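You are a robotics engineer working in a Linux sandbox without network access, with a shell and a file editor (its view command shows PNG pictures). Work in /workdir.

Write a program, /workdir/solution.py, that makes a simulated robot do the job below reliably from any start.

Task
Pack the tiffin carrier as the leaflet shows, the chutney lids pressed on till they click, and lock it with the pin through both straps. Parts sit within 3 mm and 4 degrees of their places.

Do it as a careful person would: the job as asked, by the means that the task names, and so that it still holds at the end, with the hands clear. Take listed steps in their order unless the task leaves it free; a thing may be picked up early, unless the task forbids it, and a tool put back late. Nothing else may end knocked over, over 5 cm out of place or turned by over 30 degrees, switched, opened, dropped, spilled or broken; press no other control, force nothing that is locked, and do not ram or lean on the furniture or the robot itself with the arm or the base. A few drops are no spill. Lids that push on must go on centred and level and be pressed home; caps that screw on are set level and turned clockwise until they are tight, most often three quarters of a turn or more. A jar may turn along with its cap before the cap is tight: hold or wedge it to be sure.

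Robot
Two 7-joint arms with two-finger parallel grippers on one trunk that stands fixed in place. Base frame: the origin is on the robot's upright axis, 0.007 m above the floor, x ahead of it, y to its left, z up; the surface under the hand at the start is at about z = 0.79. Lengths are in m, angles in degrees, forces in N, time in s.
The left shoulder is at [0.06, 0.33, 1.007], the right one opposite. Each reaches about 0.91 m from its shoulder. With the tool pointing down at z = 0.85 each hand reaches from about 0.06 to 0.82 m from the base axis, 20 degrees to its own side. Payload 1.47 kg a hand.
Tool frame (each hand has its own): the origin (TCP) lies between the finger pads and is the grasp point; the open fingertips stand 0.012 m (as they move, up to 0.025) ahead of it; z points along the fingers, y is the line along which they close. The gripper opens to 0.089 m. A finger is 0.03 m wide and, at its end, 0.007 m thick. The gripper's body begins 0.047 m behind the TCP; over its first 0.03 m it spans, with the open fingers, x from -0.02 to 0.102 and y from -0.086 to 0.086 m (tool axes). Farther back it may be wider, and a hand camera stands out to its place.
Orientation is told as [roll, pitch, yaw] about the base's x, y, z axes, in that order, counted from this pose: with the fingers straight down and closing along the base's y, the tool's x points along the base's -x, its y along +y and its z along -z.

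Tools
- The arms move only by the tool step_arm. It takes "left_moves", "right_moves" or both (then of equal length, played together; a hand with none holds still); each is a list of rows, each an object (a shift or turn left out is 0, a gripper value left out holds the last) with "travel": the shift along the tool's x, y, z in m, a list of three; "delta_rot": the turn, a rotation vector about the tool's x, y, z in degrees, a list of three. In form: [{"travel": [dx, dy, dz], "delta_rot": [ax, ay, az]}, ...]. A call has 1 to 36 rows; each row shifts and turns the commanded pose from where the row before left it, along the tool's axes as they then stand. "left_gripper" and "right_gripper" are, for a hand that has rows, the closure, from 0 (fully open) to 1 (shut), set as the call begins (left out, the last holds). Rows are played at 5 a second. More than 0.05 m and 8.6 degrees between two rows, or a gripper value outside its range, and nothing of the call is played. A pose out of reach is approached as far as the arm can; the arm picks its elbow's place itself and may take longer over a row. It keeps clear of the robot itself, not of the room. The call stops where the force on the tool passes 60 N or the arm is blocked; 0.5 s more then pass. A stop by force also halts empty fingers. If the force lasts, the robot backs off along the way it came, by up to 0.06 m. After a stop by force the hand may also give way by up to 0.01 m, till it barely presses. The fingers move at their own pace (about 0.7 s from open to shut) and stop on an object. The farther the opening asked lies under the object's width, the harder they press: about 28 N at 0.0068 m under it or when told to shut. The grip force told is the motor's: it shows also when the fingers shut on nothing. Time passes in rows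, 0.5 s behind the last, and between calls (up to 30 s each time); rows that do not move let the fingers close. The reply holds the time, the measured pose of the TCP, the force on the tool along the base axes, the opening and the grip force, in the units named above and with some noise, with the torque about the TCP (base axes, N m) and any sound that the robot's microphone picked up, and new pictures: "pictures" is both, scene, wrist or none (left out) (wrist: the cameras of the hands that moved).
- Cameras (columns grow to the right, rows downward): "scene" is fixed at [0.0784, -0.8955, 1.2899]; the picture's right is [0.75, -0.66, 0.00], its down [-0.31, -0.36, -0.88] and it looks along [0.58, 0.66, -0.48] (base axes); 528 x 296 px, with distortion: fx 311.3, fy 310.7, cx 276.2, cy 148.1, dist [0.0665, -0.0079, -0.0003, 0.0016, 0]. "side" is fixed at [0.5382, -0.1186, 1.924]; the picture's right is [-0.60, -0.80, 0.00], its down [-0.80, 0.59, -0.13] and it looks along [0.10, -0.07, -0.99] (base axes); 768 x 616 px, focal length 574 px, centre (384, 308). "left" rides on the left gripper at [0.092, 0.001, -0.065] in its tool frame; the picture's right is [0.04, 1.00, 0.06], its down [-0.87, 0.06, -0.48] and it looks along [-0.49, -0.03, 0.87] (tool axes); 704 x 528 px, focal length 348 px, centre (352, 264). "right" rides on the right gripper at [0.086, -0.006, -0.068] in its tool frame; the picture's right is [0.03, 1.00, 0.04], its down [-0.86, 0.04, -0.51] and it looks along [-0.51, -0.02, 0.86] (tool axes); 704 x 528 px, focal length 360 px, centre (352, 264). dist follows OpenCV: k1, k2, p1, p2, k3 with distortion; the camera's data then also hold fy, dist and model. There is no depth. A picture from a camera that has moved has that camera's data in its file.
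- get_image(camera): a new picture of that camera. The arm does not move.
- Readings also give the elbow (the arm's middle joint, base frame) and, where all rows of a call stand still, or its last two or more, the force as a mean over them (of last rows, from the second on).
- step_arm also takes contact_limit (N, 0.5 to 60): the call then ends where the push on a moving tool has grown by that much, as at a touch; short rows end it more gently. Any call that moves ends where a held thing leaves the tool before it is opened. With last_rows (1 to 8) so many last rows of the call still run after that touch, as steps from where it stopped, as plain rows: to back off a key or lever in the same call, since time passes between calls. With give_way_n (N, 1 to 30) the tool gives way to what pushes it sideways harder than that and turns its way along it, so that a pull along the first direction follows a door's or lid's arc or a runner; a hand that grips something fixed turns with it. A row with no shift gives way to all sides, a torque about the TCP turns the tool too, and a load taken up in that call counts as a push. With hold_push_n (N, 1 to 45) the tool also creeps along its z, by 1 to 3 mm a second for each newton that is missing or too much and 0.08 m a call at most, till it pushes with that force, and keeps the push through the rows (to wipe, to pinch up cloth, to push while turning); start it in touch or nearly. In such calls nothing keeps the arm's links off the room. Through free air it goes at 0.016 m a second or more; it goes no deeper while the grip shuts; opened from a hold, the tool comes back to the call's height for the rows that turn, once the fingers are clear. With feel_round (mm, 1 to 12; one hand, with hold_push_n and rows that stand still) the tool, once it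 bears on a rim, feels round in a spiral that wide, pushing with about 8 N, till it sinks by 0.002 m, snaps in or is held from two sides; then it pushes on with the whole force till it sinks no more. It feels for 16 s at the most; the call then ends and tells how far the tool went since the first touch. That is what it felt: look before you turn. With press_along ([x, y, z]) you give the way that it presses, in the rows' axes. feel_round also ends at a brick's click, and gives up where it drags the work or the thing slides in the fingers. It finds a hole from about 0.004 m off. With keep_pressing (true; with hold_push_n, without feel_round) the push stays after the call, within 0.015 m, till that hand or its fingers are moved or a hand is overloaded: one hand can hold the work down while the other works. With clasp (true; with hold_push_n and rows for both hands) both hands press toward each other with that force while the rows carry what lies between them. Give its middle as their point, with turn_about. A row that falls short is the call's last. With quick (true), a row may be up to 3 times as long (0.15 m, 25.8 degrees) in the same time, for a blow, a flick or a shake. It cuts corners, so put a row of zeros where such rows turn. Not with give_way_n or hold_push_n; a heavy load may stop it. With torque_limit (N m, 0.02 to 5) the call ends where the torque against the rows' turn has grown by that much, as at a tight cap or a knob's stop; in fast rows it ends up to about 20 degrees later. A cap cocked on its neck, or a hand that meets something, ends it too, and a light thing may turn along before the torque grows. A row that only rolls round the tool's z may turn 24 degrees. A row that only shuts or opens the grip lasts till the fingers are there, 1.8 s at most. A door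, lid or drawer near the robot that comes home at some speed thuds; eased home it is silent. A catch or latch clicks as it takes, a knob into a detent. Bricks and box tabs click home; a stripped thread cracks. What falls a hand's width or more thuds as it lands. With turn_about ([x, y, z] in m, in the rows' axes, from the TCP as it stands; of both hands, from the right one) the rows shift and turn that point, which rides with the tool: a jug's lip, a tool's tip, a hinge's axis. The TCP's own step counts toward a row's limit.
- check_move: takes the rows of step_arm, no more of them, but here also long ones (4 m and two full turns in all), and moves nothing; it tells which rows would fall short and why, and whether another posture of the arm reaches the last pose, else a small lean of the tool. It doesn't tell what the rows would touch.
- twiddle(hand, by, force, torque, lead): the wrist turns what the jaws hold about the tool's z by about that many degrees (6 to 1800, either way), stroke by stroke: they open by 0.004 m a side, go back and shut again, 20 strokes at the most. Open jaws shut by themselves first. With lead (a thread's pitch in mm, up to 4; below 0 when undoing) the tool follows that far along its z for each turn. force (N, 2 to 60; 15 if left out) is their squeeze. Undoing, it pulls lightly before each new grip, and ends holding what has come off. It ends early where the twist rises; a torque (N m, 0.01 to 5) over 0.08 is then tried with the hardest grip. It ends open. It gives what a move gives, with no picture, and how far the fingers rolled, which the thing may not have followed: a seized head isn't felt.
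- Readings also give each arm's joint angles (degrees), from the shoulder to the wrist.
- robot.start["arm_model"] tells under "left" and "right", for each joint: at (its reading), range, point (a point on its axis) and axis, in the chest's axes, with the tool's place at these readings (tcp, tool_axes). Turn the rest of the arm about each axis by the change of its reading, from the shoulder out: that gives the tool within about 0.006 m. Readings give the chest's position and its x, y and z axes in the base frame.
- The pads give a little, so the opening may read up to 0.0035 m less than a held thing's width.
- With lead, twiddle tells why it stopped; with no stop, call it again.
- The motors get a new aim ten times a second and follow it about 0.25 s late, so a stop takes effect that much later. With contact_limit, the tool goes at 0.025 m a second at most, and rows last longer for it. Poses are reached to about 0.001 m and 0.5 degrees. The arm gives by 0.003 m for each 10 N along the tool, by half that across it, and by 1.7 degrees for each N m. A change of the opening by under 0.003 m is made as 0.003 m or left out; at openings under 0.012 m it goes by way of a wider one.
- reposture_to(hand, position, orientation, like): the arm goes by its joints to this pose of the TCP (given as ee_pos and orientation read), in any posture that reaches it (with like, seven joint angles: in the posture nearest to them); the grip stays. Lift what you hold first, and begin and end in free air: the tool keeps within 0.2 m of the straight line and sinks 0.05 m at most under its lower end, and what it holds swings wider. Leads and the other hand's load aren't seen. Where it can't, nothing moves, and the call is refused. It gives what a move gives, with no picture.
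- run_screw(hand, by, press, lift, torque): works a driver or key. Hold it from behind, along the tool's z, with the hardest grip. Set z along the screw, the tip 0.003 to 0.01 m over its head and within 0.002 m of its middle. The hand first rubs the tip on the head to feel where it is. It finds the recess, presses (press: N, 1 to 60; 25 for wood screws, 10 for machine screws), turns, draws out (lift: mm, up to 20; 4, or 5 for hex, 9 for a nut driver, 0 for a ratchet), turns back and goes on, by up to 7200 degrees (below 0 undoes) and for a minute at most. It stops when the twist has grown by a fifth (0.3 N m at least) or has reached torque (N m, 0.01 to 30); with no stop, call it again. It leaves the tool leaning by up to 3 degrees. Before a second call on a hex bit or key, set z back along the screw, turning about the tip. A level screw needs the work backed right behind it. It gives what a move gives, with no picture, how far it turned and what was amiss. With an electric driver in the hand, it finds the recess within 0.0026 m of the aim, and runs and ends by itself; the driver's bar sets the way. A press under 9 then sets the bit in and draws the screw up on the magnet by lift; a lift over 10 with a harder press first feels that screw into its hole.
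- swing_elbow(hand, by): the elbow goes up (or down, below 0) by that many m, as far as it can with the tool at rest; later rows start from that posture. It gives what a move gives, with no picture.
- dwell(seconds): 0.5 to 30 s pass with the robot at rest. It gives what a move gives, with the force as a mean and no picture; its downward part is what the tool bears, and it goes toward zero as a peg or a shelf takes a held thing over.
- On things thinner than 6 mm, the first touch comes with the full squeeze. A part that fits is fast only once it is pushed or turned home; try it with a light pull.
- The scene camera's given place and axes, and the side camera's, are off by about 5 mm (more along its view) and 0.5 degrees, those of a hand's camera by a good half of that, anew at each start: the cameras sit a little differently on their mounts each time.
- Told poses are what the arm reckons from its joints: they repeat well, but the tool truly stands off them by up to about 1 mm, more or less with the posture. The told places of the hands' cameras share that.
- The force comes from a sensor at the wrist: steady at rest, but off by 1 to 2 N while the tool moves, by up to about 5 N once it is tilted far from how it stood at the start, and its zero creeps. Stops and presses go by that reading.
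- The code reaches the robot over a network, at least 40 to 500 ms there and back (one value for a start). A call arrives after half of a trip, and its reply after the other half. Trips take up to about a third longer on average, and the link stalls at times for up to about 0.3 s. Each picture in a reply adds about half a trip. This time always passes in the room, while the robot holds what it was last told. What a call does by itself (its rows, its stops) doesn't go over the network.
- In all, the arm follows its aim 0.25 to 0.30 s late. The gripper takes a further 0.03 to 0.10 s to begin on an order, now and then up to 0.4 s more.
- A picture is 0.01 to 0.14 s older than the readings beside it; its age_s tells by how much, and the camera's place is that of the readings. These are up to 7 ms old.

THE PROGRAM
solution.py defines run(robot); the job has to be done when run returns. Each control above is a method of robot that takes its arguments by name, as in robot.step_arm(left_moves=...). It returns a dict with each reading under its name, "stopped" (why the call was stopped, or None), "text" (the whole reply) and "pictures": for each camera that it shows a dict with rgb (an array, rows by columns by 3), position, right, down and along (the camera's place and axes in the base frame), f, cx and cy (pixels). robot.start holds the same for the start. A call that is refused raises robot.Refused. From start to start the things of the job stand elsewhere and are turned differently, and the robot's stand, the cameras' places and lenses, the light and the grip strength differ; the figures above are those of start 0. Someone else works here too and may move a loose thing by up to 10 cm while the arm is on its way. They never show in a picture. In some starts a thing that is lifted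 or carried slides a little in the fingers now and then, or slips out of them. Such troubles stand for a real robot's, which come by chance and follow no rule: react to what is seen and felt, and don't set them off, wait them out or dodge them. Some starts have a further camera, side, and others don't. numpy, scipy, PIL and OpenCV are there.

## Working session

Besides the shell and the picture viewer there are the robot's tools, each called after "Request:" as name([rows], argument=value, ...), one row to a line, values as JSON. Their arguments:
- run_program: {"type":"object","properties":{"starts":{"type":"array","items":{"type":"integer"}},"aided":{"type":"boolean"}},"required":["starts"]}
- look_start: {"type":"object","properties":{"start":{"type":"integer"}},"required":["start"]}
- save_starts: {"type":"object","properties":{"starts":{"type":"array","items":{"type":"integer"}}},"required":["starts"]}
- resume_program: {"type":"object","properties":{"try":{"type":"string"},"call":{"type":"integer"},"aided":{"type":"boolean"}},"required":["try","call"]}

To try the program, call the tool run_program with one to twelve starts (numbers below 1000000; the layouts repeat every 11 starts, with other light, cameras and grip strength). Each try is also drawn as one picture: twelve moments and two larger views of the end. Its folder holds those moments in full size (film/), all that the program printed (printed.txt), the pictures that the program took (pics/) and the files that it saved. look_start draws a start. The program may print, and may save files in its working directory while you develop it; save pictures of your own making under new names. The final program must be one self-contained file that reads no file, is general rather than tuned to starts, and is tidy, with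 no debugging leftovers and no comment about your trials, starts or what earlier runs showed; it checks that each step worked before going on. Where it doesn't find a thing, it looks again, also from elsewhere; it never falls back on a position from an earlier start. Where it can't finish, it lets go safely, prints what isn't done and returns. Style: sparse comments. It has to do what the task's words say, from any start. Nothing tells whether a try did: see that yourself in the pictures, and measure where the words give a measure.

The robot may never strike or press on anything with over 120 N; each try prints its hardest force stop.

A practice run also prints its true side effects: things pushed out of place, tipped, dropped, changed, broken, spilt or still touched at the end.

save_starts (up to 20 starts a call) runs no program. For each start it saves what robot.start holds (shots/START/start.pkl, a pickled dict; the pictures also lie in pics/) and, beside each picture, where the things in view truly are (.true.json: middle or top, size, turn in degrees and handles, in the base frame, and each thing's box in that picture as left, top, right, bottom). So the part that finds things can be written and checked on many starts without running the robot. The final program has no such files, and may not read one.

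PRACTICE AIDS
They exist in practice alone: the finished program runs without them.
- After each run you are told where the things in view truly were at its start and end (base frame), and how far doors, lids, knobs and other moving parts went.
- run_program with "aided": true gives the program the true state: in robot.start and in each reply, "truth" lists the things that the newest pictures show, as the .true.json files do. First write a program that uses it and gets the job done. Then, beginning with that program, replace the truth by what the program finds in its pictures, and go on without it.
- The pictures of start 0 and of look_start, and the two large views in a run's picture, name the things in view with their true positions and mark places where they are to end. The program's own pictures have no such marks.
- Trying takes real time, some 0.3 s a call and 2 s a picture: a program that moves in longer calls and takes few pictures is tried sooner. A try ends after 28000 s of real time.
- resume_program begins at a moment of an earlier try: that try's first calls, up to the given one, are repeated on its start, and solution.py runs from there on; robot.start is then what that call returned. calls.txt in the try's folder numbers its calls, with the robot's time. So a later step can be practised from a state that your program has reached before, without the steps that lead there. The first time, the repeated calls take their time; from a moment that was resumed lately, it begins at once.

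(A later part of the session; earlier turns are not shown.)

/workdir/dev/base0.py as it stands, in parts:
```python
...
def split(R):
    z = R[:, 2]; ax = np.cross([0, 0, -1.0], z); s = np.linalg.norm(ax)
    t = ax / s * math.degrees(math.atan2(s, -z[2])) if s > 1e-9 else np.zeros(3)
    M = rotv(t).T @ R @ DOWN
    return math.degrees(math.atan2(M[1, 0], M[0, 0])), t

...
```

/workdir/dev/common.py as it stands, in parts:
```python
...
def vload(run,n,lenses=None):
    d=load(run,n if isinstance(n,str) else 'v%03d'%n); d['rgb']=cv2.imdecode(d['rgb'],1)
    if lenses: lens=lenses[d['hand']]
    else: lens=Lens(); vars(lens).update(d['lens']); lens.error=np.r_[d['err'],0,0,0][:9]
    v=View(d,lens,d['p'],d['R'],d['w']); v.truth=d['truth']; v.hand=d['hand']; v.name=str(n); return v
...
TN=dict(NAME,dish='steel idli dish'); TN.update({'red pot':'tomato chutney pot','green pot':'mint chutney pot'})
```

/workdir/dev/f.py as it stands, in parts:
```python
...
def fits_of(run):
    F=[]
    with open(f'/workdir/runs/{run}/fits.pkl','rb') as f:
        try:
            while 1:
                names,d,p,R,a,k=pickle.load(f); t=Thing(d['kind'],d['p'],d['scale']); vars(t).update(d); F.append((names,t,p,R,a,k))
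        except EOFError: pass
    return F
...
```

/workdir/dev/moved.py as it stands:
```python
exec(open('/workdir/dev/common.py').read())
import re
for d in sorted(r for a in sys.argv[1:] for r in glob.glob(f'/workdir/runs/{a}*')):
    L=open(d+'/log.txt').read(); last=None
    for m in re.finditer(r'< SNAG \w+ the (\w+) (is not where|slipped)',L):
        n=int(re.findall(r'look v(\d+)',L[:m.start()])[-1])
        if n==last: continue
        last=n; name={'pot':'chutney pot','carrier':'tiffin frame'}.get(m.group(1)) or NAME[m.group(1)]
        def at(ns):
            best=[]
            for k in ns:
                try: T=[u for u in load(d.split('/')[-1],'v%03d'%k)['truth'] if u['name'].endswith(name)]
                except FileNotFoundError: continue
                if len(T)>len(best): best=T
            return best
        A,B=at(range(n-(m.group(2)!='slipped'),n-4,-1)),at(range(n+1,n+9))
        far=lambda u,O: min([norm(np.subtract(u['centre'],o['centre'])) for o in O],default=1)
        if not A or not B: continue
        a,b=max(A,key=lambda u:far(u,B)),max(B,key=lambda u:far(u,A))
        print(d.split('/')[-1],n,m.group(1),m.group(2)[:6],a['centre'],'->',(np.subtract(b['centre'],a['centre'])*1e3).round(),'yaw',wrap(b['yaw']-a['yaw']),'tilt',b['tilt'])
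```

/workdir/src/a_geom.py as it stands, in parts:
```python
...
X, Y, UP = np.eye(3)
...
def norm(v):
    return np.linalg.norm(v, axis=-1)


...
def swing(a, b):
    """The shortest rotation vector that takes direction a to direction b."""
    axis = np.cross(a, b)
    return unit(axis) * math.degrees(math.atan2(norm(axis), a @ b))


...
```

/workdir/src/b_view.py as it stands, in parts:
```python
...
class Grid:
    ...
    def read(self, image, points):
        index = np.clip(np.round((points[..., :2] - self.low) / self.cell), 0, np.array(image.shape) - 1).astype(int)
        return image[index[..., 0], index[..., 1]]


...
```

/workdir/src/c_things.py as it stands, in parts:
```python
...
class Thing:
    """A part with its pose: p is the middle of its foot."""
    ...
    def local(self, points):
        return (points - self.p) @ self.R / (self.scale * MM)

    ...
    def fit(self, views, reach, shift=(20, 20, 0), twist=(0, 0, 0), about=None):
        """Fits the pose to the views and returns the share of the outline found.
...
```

Request:
run_program(starts=[44,45,46,47,48,49,50,51,52,53,54], aided=true)

```text
start 44: the program ran to its end; ended at 1324 s after 485 calls; force stops 0; side effects: none; picture: runs/019_start44/film.png
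truly, at the start (base frame, m): tiffin frame middle [0.745, -0.217, 0.861], turned -119.0 degrees; tiffin tin middle [0.858, -0.017, 0.819], turned 169.0 degrees; tiffin tin middle [0.539, -0.267, 0.819], turned 173.0 degrees; idli middle [0.719, 0.178, 0.807], turned -27.0 degrees; idli middle [0.656, 0.229, 0.807], turned 150.0 degrees; idli middle [0.652, 0.135, 0.807], turned -97.0 degrees; mint chutney pot middle [0.585, -0.477, 0.805], turned 160.0 degrees; tomato chutney pot middle [0.541, -0.573, 0.805], turned -157.0 degrees; tiffin lid middle [0.568, -0.071, 0.82], turned -87.0 degrees; locking pin middle [0.699, -0.501, 0.797], turned -118.0 degrees; chutney pot lid middle [0.469, -0.426, 0.797], turned 149.0 degrees; chutney pot lid middle [0.433, -0.568, 0.797], turned 149.0 degrees; steel idli dish middle [0.69, 0.183, 0.802], turned 175.0 degrees; washing-up liquid middle [0.604, -0.716, 0.911], turned 122.0 degrees
truly, at the end (base frame, m): tiffin frame middle [0.601, 0.0, 0.861], turned -89.0 degrees; tiffin tin middle [0.601, 0.0, 0.825], turned 166.0 degrees; tiffin tin middle [0.601, 0.0, 0.877], turned -165.0 degrees; idli middle [0.583, 0.03, 0.813], turned 104.0 degrees; idli middle [0.638, 0.0, 0.813], turned 26.0 degrees; idli middle [0.582, -0.032, 0.813], turned -91.0 degrees; mint chutney pot middle [0.566, -0.001, 0.868], turned 161.0 degrees; tomato chutney pot middle [0.634, 0.001, 0.868], turned -146.0 degrees; tiffin lid middle [0.601, 0.001, 0.931], turned -89.0 degrees; locking pin middle [0.599, -0.01, 0.914], turned -89.0 degrees; chutney pot lid middle [0.634, 0.001, 0.881], turned 149.0 degrees; chutney pot lid middle [0.566, -0.001, 0.881], turned 150.0 degrees
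Snag: the idli slipped in the fingers
Snag: the lid is not where it was
The carrier is packed and locked.

start 45: the program ran to its end; ended at 1167 s after 560 calls; force stops 0; side effects: none; picture: runs/019_start45/film.png
truly, at the start (base frame, m): tiffin frame middle [0.718, -0.253, 0.763], turned -99.0 degrees; tiffin tin middle [0.583, -0.081, 0.73], turned -175.0 degrees; tiffin tin middle [0.576, -0.277, 0.73], turned -156.0 degrees; idli middle [0.753, 0.147, 0.721], turned 19.0 degrees; idli middle [0.676, 0.145, 0.721], turned -106.0 degrees; idli middle [0.704, 0.089, 0.721], turned 9.0 degrees; mint chutney pot middle [0.56, -0.548, 0.72], turned 138.0 degrees; tomato chutney pot middle [0.583, -0.438, 0.72], turned 146.0 degrees; tiffin lid middle [0.762, -0.034, 0.731], turned -87.0 degrees; locking pin middle [0.673, -0.476, 0.713], turned -105.0 degrees; chutney pot lid middle [0.526, -0.411, 0.713], turned 167.0 degrees; chutney pot lid middle [0.494, -0.481, 0.713], turned 163.0 degrees
truly, at the end (base frame, m): tiffin frame middle [0.61, 0.0, 0.763], turned -88.0 degrees; tiffin tin middle [0.609, 0.0, 0.775], turned -161.0 degrees; tiffin tin middle [0.609, 0.0, 0.735], turned -51.0 degrees; idli middle [0.597, -0.023, 0.726], turned -104.0 degrees; idli middle [0.595, 0.025, 0.726], turned -134.0 degrees; idli middle [0.637, 0.002, 0.726], turned 110.0 degrees; mint chutney pot middle [0.583, -0.001, 0.768], turned -160.0 degrees; tomato chutney pot middle [0.637, 0.001, 0.768], turned 177.0 degrees; tiffin lid middle [0.61, 0.0, 0.816], turned -88.0 degrees; locking pin middle [0.609, -0.008, 0.803], turned -88.0 degrees; chutney pot lid middle [0.637, 0.001, 0.778], turned 119.0 degrees; chutney pot lid middle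 [0.583, -0.001, 0.778], turned 167.0 degrees
Snag: the pin is not in the carrier
Snag: no pin is to be seen
Snag: no pin is to be seen
Snag: no pin is to be seen
Snag: no pin is to be seen
Snag: no pin is to be seen
Snag: no pin is to be seen
Snag: no pin is to be seen
Not done: the pin

start 46: the program ran to its end; ended at 1029 s after 417 calls; force stops 0; side effects: none; picture: runs/019_start46/film.png
truly, at the start (base frame, m): tiffin frame middle [0.733, 0.103, 0.753], turned -94.0 degrees; tiffin tin middle [0.679, 0.257, 0.719], turned -177.0 degrees; tiffin tin middle [0.591, 0.018, 0.719], turned -178.0 degrees; idli middle [0.59, 0.466, 0.71], turned 164.0 degrees; idli middle [0.522, 0.495, 0.71], turned 107.0 degrees; idli middle [0.542, 0.437, 0.71], turned 75.0 degrees; mint chutney pot middle [0.721, -0.067, 0.709], turned -162.0 degrees; tomato chutney pot middle [0.704, -0.192, 0.709], turned -152.0 degrees; tiffin lid middle [0.55, 0.173, 0.72], turned -38.0 degrees; locking pin middle [0.811, -0.101, 0.702], turned -96.0 degrees; chutney pot lid middle [0.637, -0.116, 0.702], turned 174.0 degrees; chutney pot lid middle [0.634, -0.214, 0.702], turned -148.0 degrees; steel idli dish middle [0.564, 0.47, 0.706], turned 177.0 degrees; washing-up liquid middle [0.451, 0.629, 0.803], turned -46.0 degrees
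truly, at the end (base frame, m): tiffin frame middle [0.6, 0.0, 0.752], turned -90.0 degrees; tiffin tin middle [0.6, 0.0, 0.724], turned 93.0 degrees; tiffin tin middle [0.601, 0.0, 0.764], turned -179.0 degrees; idli middle [0.587, 0.024, 0.715], turned -61.0 degrees; idli middle [0.587, -0.025, 0.715], turned -163.0 degrees; idli middle [0.629, -0.001, 0.715], turned -170.0 degrees; mint chutney pot middle [0.574, 0.0, 0.758], turned -2.0 degrees; tomato chutney pot middle [0.629, 0.0, 0.758], turned -172.0 degrees; tiffin lid middle [0.601, 0.0, 0.807], turned -90.0 degrees; locking pin middle [0.601, -0.008, 0.794], turned -90.0 degrees; chutney pot lid middle [0.629, 0.0, 0.768], turned 13.0 degrees; chutney pot lid middle [0.574, 0.0, 0.768], turned -147.0 degrees
Snag: the idli is not where it was
The carrier is packed and locked.

start 47: the program ran to its end; ended at 960 s after 444 calls; force stops 0; side effects: none; picture: runs/019_start47/film.png
truly, at the start (base frame, m): tiffin frame middle [0.71, -0.216, 0.847], turned -95.0 degrees; tiffin tin middle [0.563, -0.045, 0.807], turned 160.0 degrees; tiffin tin middle [0.75, -0.053, 0.807], turned 155.0 degrees; idli middle [0.686, 0.21, 0.797], turned 124.0 degrees; idli middle [0.625, 0.262, 0.797], turned -81.0 degrees; idli middle [0.622, 0.19, 0.797], turned 80.0 degrees; mint chutney pot middle [0.595, -0.439, 0.795], turned 145.0 degrees; tomato chutney pot middle [0.551, -0.563, 0.795], turned -160.0 degrees; tiffin lid middle [0.516, -0.23, 0.808], turned -67.0 degrees; locking pin middle [0.708, -0.471, 0.787], turned -145.0 degrees; chutney pot lid middle [0.484, -0.359, 0.787], turned -161.0 degrees; chutney pot lid middle [0.463, -0.476, 0.787], turned 139.0 degrees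; steel idli dish middle [0.649, 0.211, 0.792], turned 172.0 degrees
truly, at the end (base frame, m): tiffin frame middle [0.59, 0.001, 0.847], turned -89.0 degrees; tiffin tin middle [0.591, 0.001, 0.861], turned 161.0 degrees; tiffin tin middle [0.59, 0.002, 0.813], turned 166.0 degrees; idli middle [0.574, 0.03, 0.802], turned -137.0 degrees; idli middle [0.623, 0.002, 0.802], turned 165.0 degrees; idli middle [0.575, -0.027, 0.802], turned -89.0 degrees; mint chutney pot middle [0.56, 0.0, 0.853], turned -157.0 degrees; tomato chutney pot middle [0.623, 0.001, 0.853], turned -160.0 degrees; tiffin lid middle [0.59, 0.001, 0.911], turned -89.0 degrees; locking pin middle [0.589, -0.01, 0.896], turned -90.0 degrees; chutney pot lid middle [0.623, 0.001, 0.865], turned 169.0 degrees; chutney pot lid middle [0.56, 0.0, 0.865], turned 140.0 degrees
Snag: the frame slipped in the fingers
The carrier is packed and locked.

start 48: the program ran to its end; ended at 898 s after 378 calls; force stops 0; side effects: none; picture: runs/019_start48/film.png
truly, at the start (base frame, m): tiffin frame middle [0.753, -0.176, 0.769], turned -128.0 degrees; tiffin tin middle [0.592, -0.011, 0.733], turned 169.0 degrees; tiffin tin middle [0.575, -0.238, 0.733], turned -175.0 degrees; idli middle [0.773, 0.207, 0.723], turned 17.0 degrees; idli middle [0.684, 0.241, 0.723], turned 97.0 degrees; idli middle [0.705, 0.183, 0.723], turned -104.0 degrees; mint chutney pot middle [0.61, -0.404, 0.722], turned 178.0 degrees; tomato chutney pot middle [0.627, -0.473, 0.722], turned 167.0 degrees; tiffin lid middle [0.76, 0.014, 0.734], turned -72.0 degrees; locking pin middle [0.725, -0.43, 0.714], turned -58.0 degrees; chutney pot lid middle [0.477, -0.396, 0.714], turned 169.0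 degrees; chutney pot lid middle [0.527, -0.483, 0.714], turned 166.0 degrees; steel idli dish middle [0.723, 0.214, 0.719], turned -166.0 degrees; cream cleaner middle [0.485, -0.674, 0.813], turned 62.0 degrees
truly, at the end (base frame, m): tiffin frame middle [0.591, 0.001, 0.769], turned -90.0 degrees; tiffin tin middle [0.592, 0.001, 0.782], turned 139.0 degrees; tiffin tin middle [0.592, 0.001, 0.738], turned -115.0 degrees; idli middle [0.576, -0.026, 0.728], turned -97.0 degrees; idli middle [0.576, 0.028, 0.728], turned 83.0 degrees; idli middle [0.621, 0.0, 0.728], turned -24.0 degrees; mint chutney pot middle [0.564, 0.001, 0.775], turned -171.0 degrees; tomato chutney pot middle [0.62, 0.001, 0.775], turned -133.0 degrees; tiffin lid middle [0.592, 0.001, 0.828], turned -90.0 degrees; locking pin middle [0.593, -0.008, 0.813], turned -90.0 degrees; chutney pot lid middle [0.62, 0.001, 0.786], turned -131.0 degrees; chutney pot lid middle [0.564, 0.001, 0.786], turned 166.0 degrees
The carrier is packed and locked.

start 49: the program ran to its end; ended at 1067 s after 512 calls; force stops 0; side effects: none; picture: runs/019_start49/film.png
truly, at the start (base frame, m): tiffin frame middle [0.741, -0.159, 0.762], turned -117.0 degrees; tiffin tin middle [0.612, 0.008, 0.729], turned 159.0 degrees; tiffin tin middle [0.604, -0.183, 0.729], turned -160.0 degrees; idli middle [0.756, 0.255, 0.72], turned 164.0 degrees; idli middle [0.69, 0.275, 0.72], turned 163.0 degrees; idli middle [0.683, 0.215, 0.72], turned 13.0 degrees; mint chutney pot middle [0.663, -0.266, 0.718], turned -179.0 degrees; tomato chutney pot middle [0.637, -0.416, 0.718], turned 178.0 degrees; tiffin lid middle [0.82, 0.052, 0.729], turned -102.0 degrees; locking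 pin middle [0.789, -0.339, 0.711], turned -124.0 degrees; chutney pot lid middle [0.609, -0.311, 0.711], turned 144.0 degrees; chutney pot lid middle [0.552, -0.423, 0.711], turned 157.0 degrees; steel idli dish middle [0.711, 0.241, 0.716], turned -179.0 degrees
truly, at the end (base frame, m): tiffin frame middle [0.611, 0.0, 0.762], turned -90.0 degrees; tiffin tin middle [0.61, -0.001, 0.774], turned 119.0 degrees; tiffin tin middle [0.61, 0.0, 0.733], turned -20.0 degrees; idli middle [0.597, -0.025, 0.724], turned 7.0 degrees; idli middle [0.596, 0.024, 0.724], turned 169.0 degrees; idli middle [0.639, 0.0, 0.724], turned 133.0 degrees; mint chutney pot middle [0.583, 0.0, 0.767], turned 140.0 degrees; tomato chutney pot middle [0.638, -0.001, 0.767], turned 168.0 degrees; tiffin lid middle [0.61, -0.001, 0.816], turned -91.0 degrees; locking pin middle [0.611, -0.009, 0.803], turned -89.0 degrees; chutney pot lid middle [0.638, -0.001, 0.777], turned 143.0 degrees; chutney pot lid middle [0.583, 0.0, 0.777], turned 158.0 degrees
Snag: the idli is not where it was
Snag: the lid slipped in the fingers
Snag: the lid slipped in the fingers
Snag: the lid slipped in the fingers
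The carrier is packed and locked.

start 50: the program ran to its end; ended at 826 s after 391 calls; force stops 0; side effects: none; picture: runs/019_start50/film.png
truly, at the start (base frame, m): tiffin frame middle [0.755, -0.191, 0.753], turned -112.0 degrees; tiffin tin middle [0.596, 0.001, 0.72], turned 178.0 degrees; tiffin tin middle [0.57, -0.218, 0.72], turned -179.0 degrees; idli middle [0.692, 0.197, 0.711], turned 54.0 degrees; idli middle [0.643, 0.234, 0.711], turned 10.0 degrees; idli middle [0.612, 0.185, 0.711], turned 51.0 degrees; mint chutney pot middle [0.592, -0.476, 0.71], turned 156.0 degrees; tomato chutney pot middle [0.609, -0.349, 0.71], turned -174.0 degrees; tiffin lid middle [0.758, 0.026, 0.721], turned -88.0 degrees; locking pin middle [0.746, -0.346, 0.703], turned -117.0 degrees; chutney pot lid middle [0.504, -0.377, 0.703], turned 165.0 degrees; chutney pot lid middle [0.5, -0.483, 0.703], turned 150.0 degrees; steel idli dish middle [0.652, 0.2, 0.707], turned 160.0 degrees
truly, at the end (base frame, m): tiffin frame middle [0.59, 0.0, 0.753], turned -90.0 degrees; tiffin tin middle [0.59, -0.001, 0.765], turned 129.0 degrees; tiffin tin middle [0.591, 0.0, 0.725], turned -169.0 degrees; idli middle [0.576, 0.024, 0.716], turned 174.0 degrees; idli middle [0.577, -0.024, 0.716], turned -35.0 degrees; idli middle [0.618, -0.001, 0.716], turned -159.0 degrees; mint chutney pot middle [0.564, -0.002, 0.758], turned 156.0 degrees; tomato chutney pot middle [0.616, -0.001, 0.758], turned -174.0 degrees; tiffin lid middle [0.591, -0.001, 0.806], turned -90.0 degrees; locking pin middle [0.59, -0.009, 0.793], turned -90.0 degrees; chutney pot lid middle [0.616, -0.001, 0.768], turned 135.0 degrees; chutney pot lid middle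 [0.564, -0.002, 0.768], turned 149.0 degrees
The carrier is packed and locked.

start 51: the program ran to its end; ended at 882 s after 409 calls; force stops 0; side effects: none; picture: runs/019_start51/film.png
truly, at the start (base frame, m): tiffin frame middle [0.767, -0.07, 0.815], turned -79.0 degrees; tiffin tin middle [0.74, 0.128, 0.78], turned -171.0 degrees; tiffin tin middle [0.604, -0.125, 0.78], turned -162.0 degrees; idli middle [0.683, 0.372, 0.771], turned 49.0 degrees; idli middle [0.64, 0.415, 0.771], turned -89.0 degrees; idli middle [0.62, 0.35, 0.771], turned 86.0 degrees; mint chutney pot middle [0.647, -0.303, 0.769], turned 175.0 degrees; tomato chutney pot middle [0.636, -0.237, 0.769], turned -175.0 degrees; tiffin lid middle [0.559, 0.03, 0.781], turned -95.0 degrees; locking pin middle [0.728, -0.267, 0.762], turned -62.0 degrees; chutney pot lid middle [0.536, -0.251, 0.762], turned -169.0 degrees; chutney pot lid middle [0.646, -0.368, 0.762], turned 149.0 degrees; steel idli dish middle [0.645, 0.368, 0.767], turned 163.0 degrees
truly, at the end (base frame, m): tiffin frame middle [0.571, 0.02, 0.815], turned -90.0 degrees; tiffin tin middle [0.57, 0.021, 0.828], turned -152.0 degrees; tiffin tin middle [0.571, 0.02, 0.785], turned -172.0 degrees; idli middle [0.557, 0.047, 0.776], turned 168.0 degrees; idli middle [0.557, -0.004, 0.776], turned 57.0 degrees; idli middle [0.6, 0.02, 0.776], turned -139.0 degrees; mint chutney pot middle [0.542, 0.021, 0.821], turned 114.0 degrees; tomato chutney pot middle [0.598, 0.021, 0.821], turned -126.0 degrees; tiffin lid middle [0.571, 0.021, 0.872], turned -90.0 degrees; locking pin middle [0.571, 0.01, 0.858], turned -90.0 degrees; chutney pot lid middle [0.598, 0.021, 0.831], turned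 -169.0 degrees; chutney pot lid middle [0.542, 0.021, 0.831], turned 148.0 degrees
Snag: the lid is not where it was
The carrier is packed and locked.

start 52: the program ran to its end; ended at 864 s after 364 calls; force stops 0; side effects: none; picture: runs/019_start52/film.png
truly, at the start (base frame, m): tiffin frame middle [0.778, -0.014, 0.864], turned -102.0 degrees; tiffin tin middle [0.574, 0.039, 0.823], turned 174.0 degrees; tiffin tin middle [0.593, -0.124, 0.823], turned -160.0 degrees; idli middle [0.617, 0.376, 0.812], turned 39.0 degrees; idli middle [0.556, 0.449, 0.812], turned -40.0 degrees; idli middle [0.541, 0.373, 0.812], turned 152.0 degrees; mint chutney pot middle [0.649, -0.372, 0.811], turned -175.0 degrees; tomato chutney pot middle [0.659, -0.26, 0.811], turned -178.0 degrees; tiffin lid middle [0.736, 0.177, 0.824], turned -56.0 degrees; locking pin middle [0.775, -0.273, 0.802], turned -126.0 degrees; chutney pot lid middle [0.541, -0.259, 0.803], turned 164.0 degrees; chutney pot lid middle [0.554, -0.4, 0.803], turned -164.0 degrees
truly, at the end (base frame, m): tiffin frame middle [0.55, 0.04, 0.864], turned -90.0 degrees; tiffin tin middle [0.55, 0.04, 0.878], turned 155.0 degrees; tiffin tin middle [0.55, 0.041, 0.829], turned -170.0 degrees; idli middle [0.534, 0.069, 0.818], turned 178.0 degrees; idli middle [0.583, 0.04, 0.818], turned -140.0 degrees; idli middle [0.534, 0.012, 0.818], turned -14.0 degrees; mint chutney pot middle [0.519, 0.041, 0.87], turned -176.0 degrees; tomato chutney pot middle [0.582, 0.04, 0.87], turned 151.0 degrees; tiffin lid middle [0.55, 0.041, 0.929], turned -91.0 degrees; locking pin middle [0.55, 0.029, 0.914], turned -90.0 degrees; chutney pot lid middle [0.582, 0.04, 0.883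], turned 165.0 degrees; chutney pot lid middle [0.519, 0.041, 0.883], turned -165.0 degrees
The carrier is packed and locked.

start 53: the program ran to its end; ended at 841 s after 400 calls; force stops 0; side effects: none; picture: runs/019_start53/film.png
truly, at the start (base frame, m): tiffin frame middle [0.751, -0.21, 0.774], turned -88.0 degrees; tiffin tin middle [0.573, -0.045, 0.738], turned 165.0 degrees; tiffin tin middle [0.555, -0.228, 0.738], turned 153.0 degrees; idli middle [0.795, 0.188, 0.728], turned -155.0 degrees; idli middle [0.735, 0.226, 0.728], turned 47.0 degrees; idli middle [0.737, 0.135, 0.728], turned -96.0 degrees; mint chutney pot middle [0.576, -0.515, 0.727], turned 178.0 degrees; tomato chutney pot middle [0.493, -0.339, 0.727], turned 149.0 degrees; tiffin lid middle [0.774, -0.037, 0.739], turned -84.0 degrees; locking pin middle [0.713, -0.412, 0.719], turned -101.0 degrees; chutney pot lid middle [0.593, -0.394, 0.72], turned -149.0 degrees; chutney pot lid middle [0.495, -0.47, 0.72], turned 129.0 degrees; steel tumbler middle [0.588, 0.165, 0.761], turned -79.0 degrees; washing-up liquid middle [0.413, -0.685, 0.821], turned -56.0 degrees; steel idli dish middle [0.75, 0.176, 0.724], turned 170.0 degrees
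truly, at the end (base frame, m): tiffin frame middle [0.581, -0.06, 0.774], turned -91.0 degrees; tiffin tin middle [0.58, -0.06, 0.787], turned 134.0 degrees; tiffin tin middle [0.581, -0.059, 0.743], turned -157.0 degrees; idli middle [0.565, -0.087, 0.733], turned 59.0 degrees; idli middle [0.566, -0.032, 0.733], turned 71.0 degrees; idli middle [0.611, -0.06, 0.733], turned 14.0 degrees; mint chutney pot middle [0.551, -0.06, 0.78], turned -109.0 degrees; tomato chutney pot middle [0.609, -0.06, 0.78], turned 158.0 degrees; tiffin lid middle [0.58, -0.06, 0.833], turned -91.0 degrees; locking pin middle [0.579, -0.068, 0.818], turned -91.0 degrees; chutney pot lid middle [0.609, -0.06, 0.791], turned -150.0 degrees; chutney pot lid middle [0.551, -0.06, 0.791], turned 128.0 degrees
Snag: the pot is not where it was
The carrier is packed and locked.

start 54: the program ran to its end; ended at 976 s after 381 calls; force stops 0; side effects: none; picture: runs/019_start54/film.png
truly, at the start (base frame, m): tiffin frame middle [0.734, -0.198, 0.753], turned -102.0 degrees; tiffin tin middle [0.578, -0.077, 0.716], turned 156.0 degrees; tiffin tin middle [0.571, -0.25, 0.716], turned -173.0 degrees; idli middle [0.716, 0.253, 0.706], turned -74.0 degrees; idli middle [0.656, 0.265, 0.706], turned -41.0 degrees; idli middle [0.64, 0.199, 0.706], turned -3.0 degrees; mint chutney pot middle [0.641, -0.371, 0.704], turned 148.0 degrees; tomato chutney pot middle [0.616, -0.472, 0.704], turned 158.0 degrees; tiffin lid middle [0.746, -0.004, 0.717], turned -60.0 degrees; locking pin middle [0.727, -0.406, 0.697], turned -73.0 degrees; chutney pot lid middle [0.514, -0.345, 0.697], turned 151.0 degrees; chutney pot lid middle [0.494, -0.445, 0.697], turned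 150.0 degrees; steel idli dish middle [0.677, 0.226, 0.702], turned 179.0 degrees
truly, at the end (base frame, m): tiffin frame middle [0.591, -0.01, 0.753], turned -90.0 degrees; tiffin tin middle [0.59, -0.01, 0.767], turned 146.0 degrees; tiffin tin middle [0.591, -0.01, 0.721], turned -164.0 degrees; idli middle [0.575, -0.037, 0.711], turned 136.0 degrees; idli middle [0.574, 0.017, 0.711], turned -51.0 degrees; idli middle [0.622, -0.009, 0.711], turned 136.0 degrees; mint chutney pot middle [0.56, -0.01, 0.759], turned 147.0 degrees; tomato chutney pot middle [0.62, -0.01, 0.759], turned 127.0 degrees; tiffin lid middle [0.59, -0.01, 0.814], turned -90.0 degrees; locking pin middle [0.592, -0.02, 0.799], turned -90.0 degrees; chutney pot lid middle [0.62, -0.01, 0.771], turned 101.0 degrees; chutney pot lid middle [0.56, -0.01, 0.771], turned 149.0 degrees
The carrier is packed and locked.
```

```bash
cd /workdir && python dev/check.py 019; python dev/moved.py 019 | head -30; grep -n "SNAG" runs/019_start45/log.txt | head -3; grep -n -B22 -m1 "SNAG lock" runs/019_start45/log.txt | cut -c1-230
```

```text
019_44 tin 0.0 0.0 idli 1.3/1.3 0.9/0.9 1.4/1.4 pot 1.4/1.4 0.8/0.8 cap 10.0 10.0 lid 1.0 0° z108.7 pin 2.3T5! [-0.7 -2.2 -0.2]
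019_45 tin 1.0 1.0 idli 1.5/1.9 1.5/1.6 1.3/1.1 pot 0.7/1.7 0.7/0.3 cap 10.1 10.1 lid 0.0 0° z108.9 pin 1.3T13! [-0.2 -1.3 -0.1]
019_46 tin 0.0 1.0 idli 1.4/1.4 1.3/1.3 1.1/1.1 pot 2.1/1.1 0.9/0.1 cap 9.8 9.8 lid 1.0 0° z108.3 pin 1.1T5! [-0.3  1.  -0.3]
019_47 tin 1.0 1.0 idli 1.4/1.6 0.8/0.9 2.0/1.4 pot 1.3/0.6 1.9/1.0 cap 10.0 10.0 lid 0.0 0° z108.9 pin 1.6T5! [ 1.1 -1.2  0.7]
019_48 tin 1.0 1.0 idli 0.6/0.8 0.6/0.8 1.2/1.9 pot 0.0/1.0 2.0/1.0 cap 10.1 10.1 lid 1.0 0° z108.8 pin 2.0T32! [ 0.   2.  -0.8]
019_49 tin 1.0 1.4 idli 0.6/1.2 1.0/0.5 0.2/0.8 pot 1.0/1.3 1.3/1.0 cap 9.9 9.9 lid 1.4 -1° z109.1 pin 0.7T5! [ 0.7 -0.   0.5]
019_50 tin 1.0 1.0 idli 0.1/1.1 0.9/0.1 1.0/1.3 pot 1.0/0.3 2.0/1.0 cap 10.1 10.1 lid 1.4 0° z108.9 pin 0.9T5! [ 0.9 -0.  -0.1]
019_51 tin 0.0 1.4 idli 1.5/1.5 2.0/2.0 0.7/0.7 pot 1.5/0.2 1.3/0.2 cap 9.4 9.4 lid 1.0 0° z108.2 pin 1.3T13! [ 1.3 -0.  -0.8]
019_52 tin 1.0 0.0 idli 1.4/2.1 1.3/1.7 2.1/1.4 pot 0.5/0.5 1.8/1.8 cap 10.6 10.6 lid 1.0 -1° z108.4 pin 0.9T4! [ 0.9 -0.   0.5]
019_53 tin 1.0 1.0 idli 0.8/1.8 1.2/0.3 0.8/0.8 pot 1.1/0.5 1.1/0.5 cap 10.1 10.1 lid 1.0 0° z108.8 pin 2.1T5! [-0.9 -1.9 -0.8]
019_54 tin 0.0 1.0 idli 0.5/0.5 1.2/1.2 1.2/1.2 pot 1.0/0.0 1.0/0.0 cap 10.6 10.6 lid 1.0 0° z108.6 pin 1.2T5! [ 0.7  1.  -0.5]
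019_start44 33 idli slippe [0.652, 0.135, 0.807] -> [-1.  1.  0.] yaw 0.0 tilt 0
019_start44 102 lid is not [0.671, 0.39, 0.82] -> [33. 24.  0.] yaw 0.0 tilt 0
019_start46 33 idli is not [0.59, 0.466, 0.71] -> [0. 0. 0.] yaw 0.0 tilt 0
019_start47 20 frame slippe [0.71, -0.216, 0.847] -> [  2. -10.   0.] yaw 1.0 tilt 0
019_start49 39 idli is not [0.756, 0.255, 0.72] -> [-61. -25.   0.] yaw -3.0 tilt 0
019_start49 94 lid slippe [0.82, 0.052, 0.729] -> [-10.  -8.   0.] yaw -11.0 tilt 0
019_start49 105 lid slippe [0.81, 0.044, 0.729] -> [ 5. -2. 19.] yaw 0.0 tilt 0
019_start49 117 lid slippe [0.812, 0.043, 0.729] -> [-47.   8.   0.] yaw 7.0 tilt 0
019_start51 89 lid is not [0.572, 0.021, 0.872] -> [0. 0. 0.] yaw 0.0 tilt 0
019_start53 60 pot is not [0.576, -0.515, 0.727] -> [-86. -18.   0.] yaw 4.0 tilt 0
686:< SNAG lock the pin is not in the carrier
719:< SNAG lock no pin is to be seen
751:< SNAG lock no pin is to be seen
664-  [379] look v099 right
665-    down v099 [0.83] play [ 0.3 -0.4] top d [ 0.3  0.1 -0.8] tilt 0.0/0 frame 0.82 d [ 0.1  0.4 -0.3] yaw -89.6 -89.0 eye [-11.   7. 284.]
666-    fit pin solid 0.93 moved [-0.9  0.7  0. ] [ 0.   0.  -0.5] TRUTH d [ 0.4 -0.3  0.1] tilt 0.0/13 v099
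667-> pick [379] pin (right tilt0 ([ 0.6114 -0.0784  0.8031] )) 0
668-  [380] t798 r n10 [ 0.6118 -0.0824  0.9026] err [ 0.3  0.1 -0.2] 0.2 F [-0.1  0.  -0.3] M [-0.01  0.03  0.  ] w 25.2/0.0 q7 -10,38,46,87,-29,68,-49   
669-  [381] look v100 right
670-    fit pin solid 0.88 moved [0.3 0.5 0. ] [0.  0.  2.2] TRUTH d [-2.6 -0.3  0.1] tilt 0.0/13 v100
671-  [382] t801 r n6 [ 0.6111 -0.0828  0.8397] err [-0.3 -0.3 -0. ] 0.1 F [-0.   0.4 -0.5] M [-0.02 -0.02 -0.01] w 25.2/0.0 q7 -9,42,44,91,-32,60,-49   
672-  [383] look v101 right
673-    fit pin solid 0.71 moved [ 0.1 -0.1  0. ] [0. 0. 0.] TRUTH d [-2.6 -0.5  0.1] tilt 0.0/13 v101
674-    fit pin solid 0.71 moved [0.5 1.9 0. ] [0.  0.  0.5] TRUTH d [-3.3 -0.5  0.1] tilt 0.0/13 v101
675-  [384] t803 r n1 [ 0.6116 -0.0828  0.8226] err [ 0.1 -0.2 -0.2] 0.1 F [-0.4  0.1 -0.5] M [ 0.01 -0.05  0.  ] w 25.2/0.1 q7 -9,44,43,91,-33,59,-49 3  
676-  [385] t804 r n0 [ 0.6118 -0.083   0.8226]  F [ 0.   0.2 -0.1] M [ 0.02 -0.03 -0.05] w 14.0/25.2 q7 -9,44,43,91,-33,59,-49   
677-  [386] t805 r n1 [ 0.6118 -0.083   0.8226] err [ 0.2 -0.2 -0.1] 0.1 F [0.2 0.1 0. ] M [ 0.03 -0.04 -0.07] w 14.0/25.1 q7 -9,44,43,91,-33,59,-49   
678-< pick right
679-  [387] t806 r n1 [ 0.6115 -0.0845  0.8228] err [-0.2 -0.2  0.1] 0.2 F [ 0.8  0.3 -0.1] M [ 0.01 -0.01 -0.1 ] w 14.0/25.0 q7 -9,43,43,91,-33,59,-49 4  
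680-  [388] t807 r n0 [ 0.6115 -0.0844  0.8228]  F [-0.   0.2 -0.2] M [-0.02 -0.04 -0.01] w 25.5/0.0 q7 -9,43,43,91,-33,59,-49   
681-  [389] t809 r n4 [ 0.6121 -0.0844  0.8686] err [0.6 0.  0.8] 0.1 F [-0.1  0.3 -0.3] M [-0.03 -0.01  0.  ] w 25.5/0.3 q7 -10,40,45,89,-30,64,-51   
682-  [390] t811 r n10 [ 0.652  -0.0528  0.8944] err [-0.8  0.1 -0.3] 0.2 F [0.  0.7 0.1] M [-0.09 -0.01  0.  ] w 25.5/0.1 q7 -9,55,53,66,-27,76,-85   
683-  [391] look v102 right
684-    down v102 [0.8] play [ 0.5 -0.4] top d [-0.  -0.2 -0.8] tilt 0.0/0 frame 0.84 d [-0.5  0.3 -0.3] yaw -87.8 -88.0 eye [-11.   8. 283.]
685-    fit pin solid 0.34 moved [-0.2 -0.3  0. ] [0.  0.  1.4] TRUTH d [ 0.8 -8.8  0.1] tilt 0.0/13 v102
686:< SNAG lock the pin is not in the carrier
```

```bash
cd /workdir && cat dev/f.py | head -30; python dev/f.py 019_start45 99:pin 101:pin 102:pin; sed -n 640,664p runs/019_start45/log.txt | cut -c1-200
```

```text
# usage: f.py run view[:kind] ...   overlays of the logged fits (magenta result, yellow prior)
exec(open('/workdir/dev/common.py').read())
def fits_of(run):
    F=[]
    with open(f'/workdir/runs/{run}/fits.pkl','rb') as f:
        try:
            while 1:
                names,d,p,R,a,k=pickle.load(f); t=Thing(d['kind'],d['p'],d['scale']); vars(t).update(d); F.append((names,t,p,R,a,k))
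        except EOFError: pass
    return F
if __name__=='__main__':
  ims=[]; run=None
  for arg in sys.argv[1:]:
    if 'start' in arg: run=arg; F=fits_of(run); continue
    n,*kind=arg.split(':'); v=vload(run,int(n)); fs=[f for f in F if len(f[0])<3 and 'v%03d'%int(n) in f[0] and (not kind or f[1].kind in kind)]
    if kind: im=zoomed(v,[f[1] for f in fs],size=528); im=np.hstack([im,im[:,:176]*0])
    else:
        im=bgr(v)
        for _,t,p,R,_,_ in fs:
            o=copy.copy(t); o.p,o.R=p,R; draw(im,v,o); draw(im,v,t,(255,0,255))
    cv2.putText(im,n,(5,25),0,.9,(0,255,255),2); ims.append(im)
  n=len(ims)
  if all(':' in a or 'start' in a for a in sys.argv[1:]): montage([i[:,:528] for i in ims],min(n,4) if n!=6 else 3,.66 if n>2 else 1)
  else: montage(ims,*((1,1) if n==1 else (2,1) if n==2 else (2,.85) if n<=4 else (3,.66) if n<=6 else (4,.5)))
  [366] t778 r n6 [ 0.6117 -0.1487  0.8236] err [ 0.   0.1 -0.2] 0.4 F [-0.2 -0.1 -1. ] M [ 0.01 -0.03  0.  ] w 13.3/24.7 q7 -18,39,43,99,-31,55,-52 2  
  [367] t780 r n6 [ 0.6119 -0.127   0.8235] err [ 0.5  0.2 -0.3] 0.4 F [ 0.2  0.3 -0.7] M [-0.06  0.03  0.  ] w 13.3/24.9 q7 -14,40,43,96,-32,56,-50 2  
  [368] t782 r n6 [ 0.6123 -0.1059  0.8239] err [ 1.1 -0.3  0.1] 0.3 F [ 0.1  0.2 -0.4] M [-0.03  0.02 -0.01] w 13.3/24.8 q7 -11,42,42,94,-32,58,-49 2  
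> watch_pin [368] right
  [369] look v096 right
    load pin [] moved(tool) [ 0.1 -0.1 -0.1] [0. 0. 0.] TRUTH d [ 0.5 -0.3  0.7] tilt 0.3/1 v096
    fit lid solid 0.80 moved [ 0.6 -0.   0. ] [0.  0.  0.1] TRUTH d [ 0.5 -0.2 -0.8] tilt 0.0/0 v096
> slide [369] right 7 [0. 0. 0.] [0. 0. 0.]
  [370] t784 r n1 [ 0.6113 -0.1049  0.8236] err [ 0.   0.9 -0.2] 0.3 F [ 0.1  0.3 -0.6] M [-0.05  0.02 -0.01] w 13.3/24.7 q7 -11,42,42,94,-32,58,-49 8  
  [371] t785 r n4 [ 0.6115 -0.0918  0.8234] err [ 0.3 -0.6 -0.4] 0.2 F [-0.2 -0.1 -0.9] M [ 0.01 -0.04  0.  ] w 13.3/25.3 q7 -10,43,43,92,-33,58,-47 2  
> watch_pin [371] right
  [372] look v097 right
    load pin [] moved(tool) [ 0.  -0.1 -0.1] [-0.1  0.   0. ] TRUTH d [ 0.8 -0.3  0.5] tilt 0.2/0 v097
    fit lid solid 0.79 moved [0.5 0.6 0. ] [0.  0.  0.4] TRUTH d [ 0.6 -0.2 -0.8] tilt 0.0/0 v097
> slide [372] right 0 [0. 0. 0.] [0. 0. 0.]
  [373] t787 r n1 [ 0.6114 -0.0918  0.8235] err [ 0.2 -0.1 -0.3] 0.2 F [-0.2 -0.3 -0.9] M [ 0.05 -0.03  0.  ] w 13.3/24.5 q7 -10,43,43,93,-33,58,-47 8  
  [374] t788 r n2 [ 0.6106 -0.0833  0.8234] err [-0.5  0.9 -0.4] 0.1 F [-0.2 -0.1 -0.6] M [ 0.11 -0.01 -0.01] w 13.3/25.1 q7 -9,43,43,92,-33,59,-46 2  
> watch_pin [374] right
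  [375] look v098 right
    load pin [] moved(tool) [ 0.1  0.1 -0.5] [-0.1  0.   0. ] TRUTH d [ 0.2 -0.8  0.5] tilt 0.1/1 v098
    fit lid solid 0.77 moved [0.4 0.3 0. ] [ 0.   0.  -0.5] TRUTH d [ 0.4 -0.4 -0.8] tilt 0.0/0 v098
  [376] t790 r n0 [ 0.6107 -0.0832  0.8239]  F [-0.3 -0.1 -0.2] M [ 0.07 -0.03 -0.01] w 25.2/0.1 q7 -9,43,43,92,-33,59,-46   
  [377] t791 r n4 [ 0.6109 -0.0837  0.8696] err [ 0.2 -0.5  0.7] 0.1 F [ 0.2  0.1 -0.2] M [ 0.02  0.03 -0.01] w 25.2/0.1 q7 -10,40,45,90,-30,64,-48   
  [378] t794 r n10 [ 0.6528 -0.0527  0.8949] err [-0.4  0.2 -0.1] 0.1 F [ 0.3  0.8 -0.2] M [-0.11  0.07  0.02] w 25.2/0.1 q7 -9,54,52,66,-26,76,-86   
  [379] look v099 right
```

View /workdir/v/a.png

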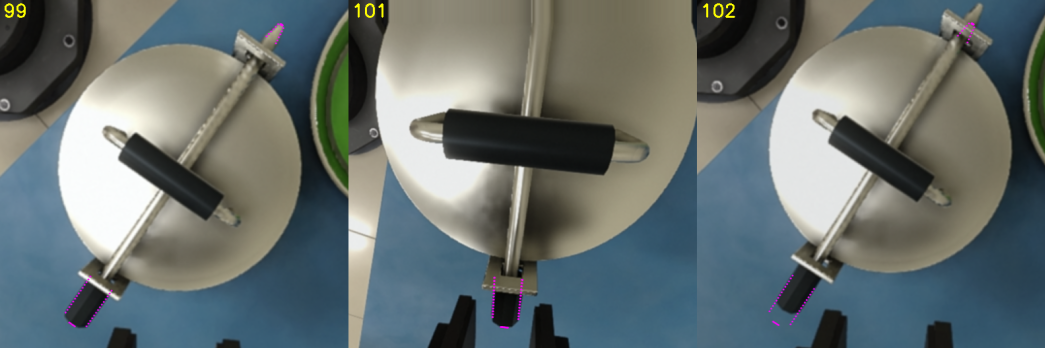

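```bash
cd /workdir && grep -n -B7 -m1 "SNAG" runs/019_start46/log.txt | cut -c1-200; echo; grep -n -B12 -m1 "SNAG" runs/019_start51/log.txt | cut -c1-200; echo;  grep -n -B4 "SNAG [a-z_]* the lid slipped" runs/019_start49/log.txt | grep -v SNAG | cut -c1-200 | head -24; python dev/f.py 019_start46 31 32 019_start51 87 88
```

```text
168-    fit idli any 0.99 moved [2.5 1.2 0. ] [0. 0. 0.] TRUTH d [ 0.3  0.3 -0.3] tilt 0.0/0 v032
169-< in_place False
170-> pick [112] idli (left tilt7 ([0.6313 0.0013 0.7047] )) 0.0060
171-  [113] t328 l n30 [0.6247 0.0014 0.8127] err [0.4 0.2 0.5] 0.3 F [ 0.5 -0.1 -0.3] M [ 0.    0.08 -0.01] w 48.4/0.1 q7 16,53,22,65,-15,70,37   
172-  [114] look v033 left
173-    fit idli any 0.47 moved [-0.8 -0.9  0. ] [0. 0. 0.] TRUTH d [-10.  -10.1  -0.3] tilt 0.0/0 v033
174-    fit idli any 0.53 moved [ 0.1 -0.   0. ] [0. 0. 0.] TRUTH d [ -9.9 -10.1  -0.3] tilt 0.0/0 v033
175:< SNAG pick the idli is not where it was

588-  [335] t741 l n6 [0.5297 0.0401 0.978 ] err [-0.1 -0.1  0.6] 0.4 F [-0.6  0.6 -0.1] M [-0.05 -0.11 -0.03] w 29.6/0.0 q7 3,8,33,111,-17,52,43   
589-  [336] look v087 left
590-    down v087 [0.76] play [1.2 1. ] top d [-0.   0.7 -0.6] tilt 0.0/0 frame 0.94 d [-0.2  0.8  0.3] yaw -90.1 -90.0 eye [-12.  23. 283.]
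591-  [337] t744 l n6 [0.562  0.0389 0.9838] err [-0.5 -0.4 -0.3] 0.2 F [0.1 1.  0.6] M [-0.17  0.06 -0.02] w 29.6/0.1 q7 4,24,32,86,-13,73,38   
592-  [338] look v088 left
593-    fit lid solid 0.65 moved [ 0.8 -0.2 -0.4] [ 0.3  3.8 -0. ] TRUTH d [ 2.3  0.3 -1. ] tilt 3.8/0 v088
594-< in_place False
595-> pick [338] lid (left tilt0 ([0.572  0.0217 0.8469] )) 0.0060
596-  [339] t747 l n5 [0.5722 0.0225 1.0114] err [ 0.2  0.8 -0.5] 0.2 F [0.2 0.5 0.6] M [-0.11  0.   -0.01] w 29.6/0.1 q7 8,28,32,76,-14,80,39   
597-  [340] look v089 left
598-    fit lid solid 0.40 moved [ 0.4 -0.   0. ] [0.  0.  0.1] TRUTH d [ 2.9  0.2 -0.6] tilt 0.0/0 v089
599-    fit lid any 0.56 moved [-0.1  0.   0. ] [0. 0. 0.] TRUTH d [ 2.8  0.2 -0.6] tilt 0.0/0 v089
600:< SNAG pick the lid is not where it was

603-  [338] t728 l n0 [0.8111 0.0549 0.7556]  F [-1.   1.   0.1] M [-0.15 -0.13 -0.08] w 13.6/27.5 q7 15,66,7,65,-35,15,34   
604-  [339] t729 l n1 [0.8112 0.0551 0.767 ] err [-0.2  0.  -0.9] 0.4 F [-1.1  0.8 -1.2] M [-0.07 -0.12 -0.07] w 13.6/27.8 q7 15,64,8,66,-35,16,34   
605-< pick left
606-  [341] t733 l n23 [0.7861 0.0581 0.8164] err [284.8 -40.  -65.2] 11.6 F [-1.1  0.7  0. ] M [-0.04 -0.14 -0.04] w 0.0/22.3 q7 15,53,6,78,-35,15,37  RAISED 
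--
651-    fit lid solid 0.96 moved [0.1 0.2 0. ] [0. 0. 0.] TRUTH d [-0.5  1.3 -0.1] tilt 0.0/0 v105
652-  [373] t800 l n2 [0.8025 0.0484 0.7561] err [0.3 0.2 0.2] 0.2 F [-1.   0.7  0.1] M [-0.05 -0.11 -0.04] w 36.8/0.1 q7 12,65,11,69,-24,10,12 3  
653-  [374] t801 l n0 [0.8026 0.0484 0.7562]  F [-1.2  0.8 -0.1] M [-0.13 -0.12 -0.06] w 13.6/27.9 q7 12,65,11,69,-24,10,12   
654-  [376] t804 l n1 [0.8019 0.0481 0.7679] err [-0.5 -0.2 -0.1] 0.1 F [-1.1  0.8 -0.3] M [-0.06 -0.1  -0.03] w 13.6/27.4 q7 12,63,11,70,-24,11,12  RAISED 
--
710-  [414] t879 l n0 [0.8043 0.0474 0.7557]  F [-0.8  0.7  0.2] M [ 0.   -0.08 -0.05] w 13.6/27.7 q7 12,65,11,69,-24,11,12   
711-  [415] t880 l n1 [0.8045 0.0478 0.7679] err [0.  0.4 0.1] 0.1 F [-0.9  1.1 -1.3] M [-0.1  -0.12 -0.09] w 13.6/28.4 q7 12,64,12,69,-23,12,12   
712-< pick left
713-  [417] t885 l n21 [0.7219 0.0611 0.8837] err [220.7 -37.9   3.4] 17.0 F [-0.9  0.9  0. ] M [-0.09 -0.12 -0.07] w 0.0/22.7 q7 16,34,5,99,-23,12,24  RAISED 
```

View /workdir/v/a.png

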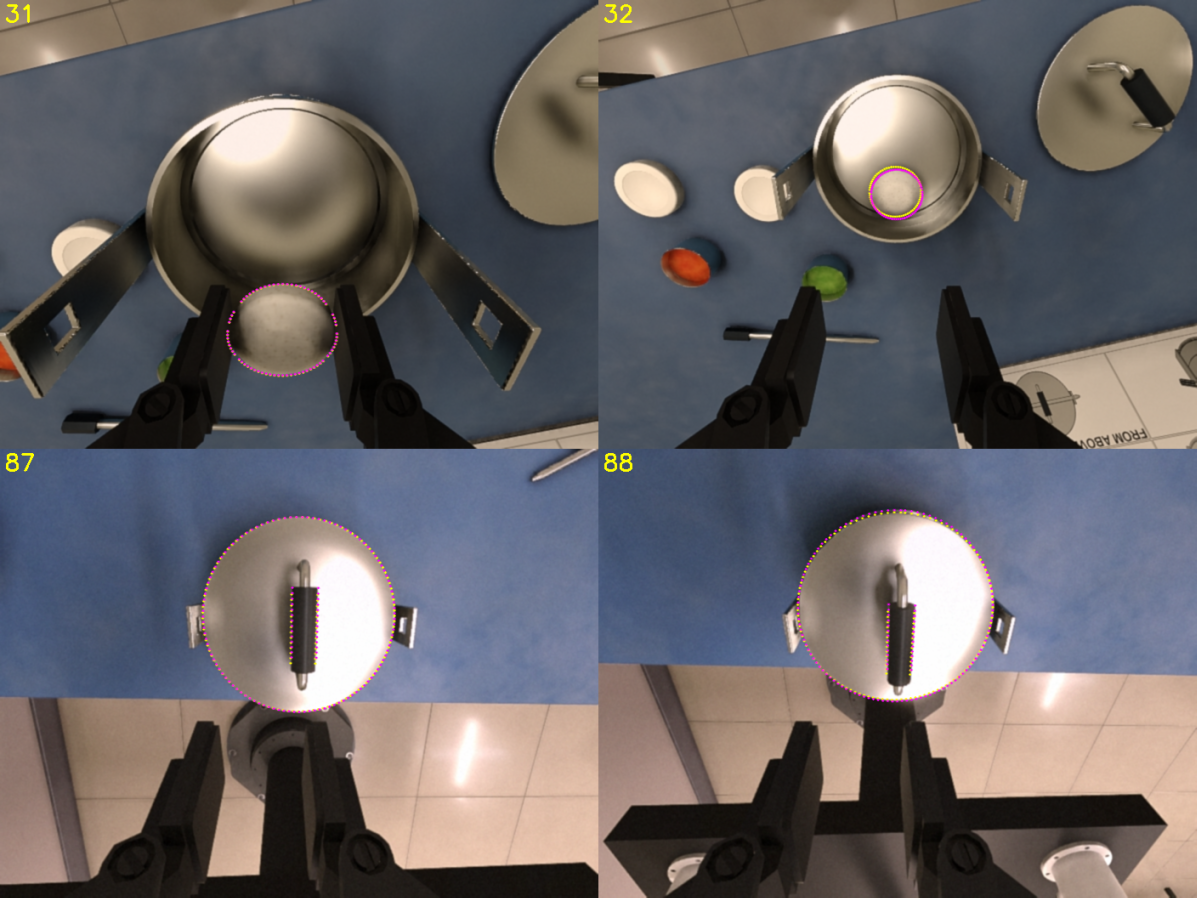

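```bash
cd /workdir && cat > /tmp/t12.py <<'EOF'
exec(open('/workdir/dev/f.py').read().split("if __name__")[0])
import re
_o=Thing.outlines
def trimmed(self,view):
    parts=_o(self,view)
    if self.packed and self.kind in('tin','lid') and self.cue=='solid':
        (P,T,O),cue=parts[0]; k=O@self.local(view.eye)<59
        parts[0]=([P[k],T[k],O[k]],cue)
    return parts
res=collections.defaultdict(list)
for d in sorted(glob.glob('/workdir/runs/01[789]_*')):
    run=d.split('/')[-1]
    for names,t,p,R,a,k in fits_of(run):
        if len(names)==2 and t.kind in('tin','lid'):
            V=[vload(run,n) for n in names]; out=[]
            tr=min([u for u in V[1].truth if u['name']==TN[t.kind]],key=lambda u:norm(u['centre']-p-UP*.024))
            for f in (_o,trimmed):
                Thing.outlines=f; w=copy.copy(t); w.p,w.R=p,R; sh=w.fit(V,*a); out+=[norm(swing(UP,w.R[:,2])),(w.p-p)[2]*1e3]
            res[t.kind].append((*out,tr['tilt'],run,names[1]))
for k,r in res.items():
    A=np.array([x[:5] for x in r]); print(k,len(r),'pct',np.percentile(abs(A),[50,90,97,100],axis=0).round(1).T.tolist())
    for x in sorted(r,key=lambda x:-max(x[0],x[2],x[4]))[:6]: print('  ',np.round(x[:5],1),x[5:])
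EOF
time python /tmp/t12.py
```

```text
tin 110 pct [[0.5, 1.1, 1.5, 1.6], [0.3, 0.7, 1.1, 1.5], [0.7, 1.6, 2.2, 3.2], [0.4, 0.8, 1.2, 1.6], [0.0, 0.0, 0.0, 0.0]]
   [ 1.4 -0.2  3.2 -0.1  0. ] ('017_start32', 'v100')
   [ 0.3 -0.4  2.5  0.   0. ] ('018_start38', 'v091')
   [ 0.7 -0.3  2.4 -0.8  0. ] ('018_start36', 'v060')
   [ 1.  -0.4  2.2 -0.2  0. ] ('017_start23', 'v050')
   [ 0.9 -0.6  2.2 -0.5  0. ] ('017_start28', 'v089')
   [ 1.1 -0.5  2.2 -0.3  0. ] ('019_start50', 'v081')
lid 35 pct [[0.6, 1.8, 2.2, 3.8], [0.4, 1.0, 1.3, 1.3], [0.6, 1.2, 1.4, 1.4], [0.4, 0.9, 1.2, 1.4], [0.0, 0.0, 0.0, 0.0]]
   [ 3.8 -0.4  0.7  0.2  0. ] ('019_start51', 'v088')
   [2.2 0.  1.  0.  0. ] ('019_start47', 'v101')
   [2.1 0.5 0.2 0.4 0. ] ('017_start28', 'v097')
   [2.  0.7 0.3 0.8 0. ] ('017_start22', 'v134')
   [1.5 0.2 0.2 0.5 0. ] ('019_start53', 'v096')
   [1.1 0.8 1.4 0.8 0. ] ('017_start23', 'v082')
real	0m6.540s
user	0m6.464s
sys	0m0.216s
```

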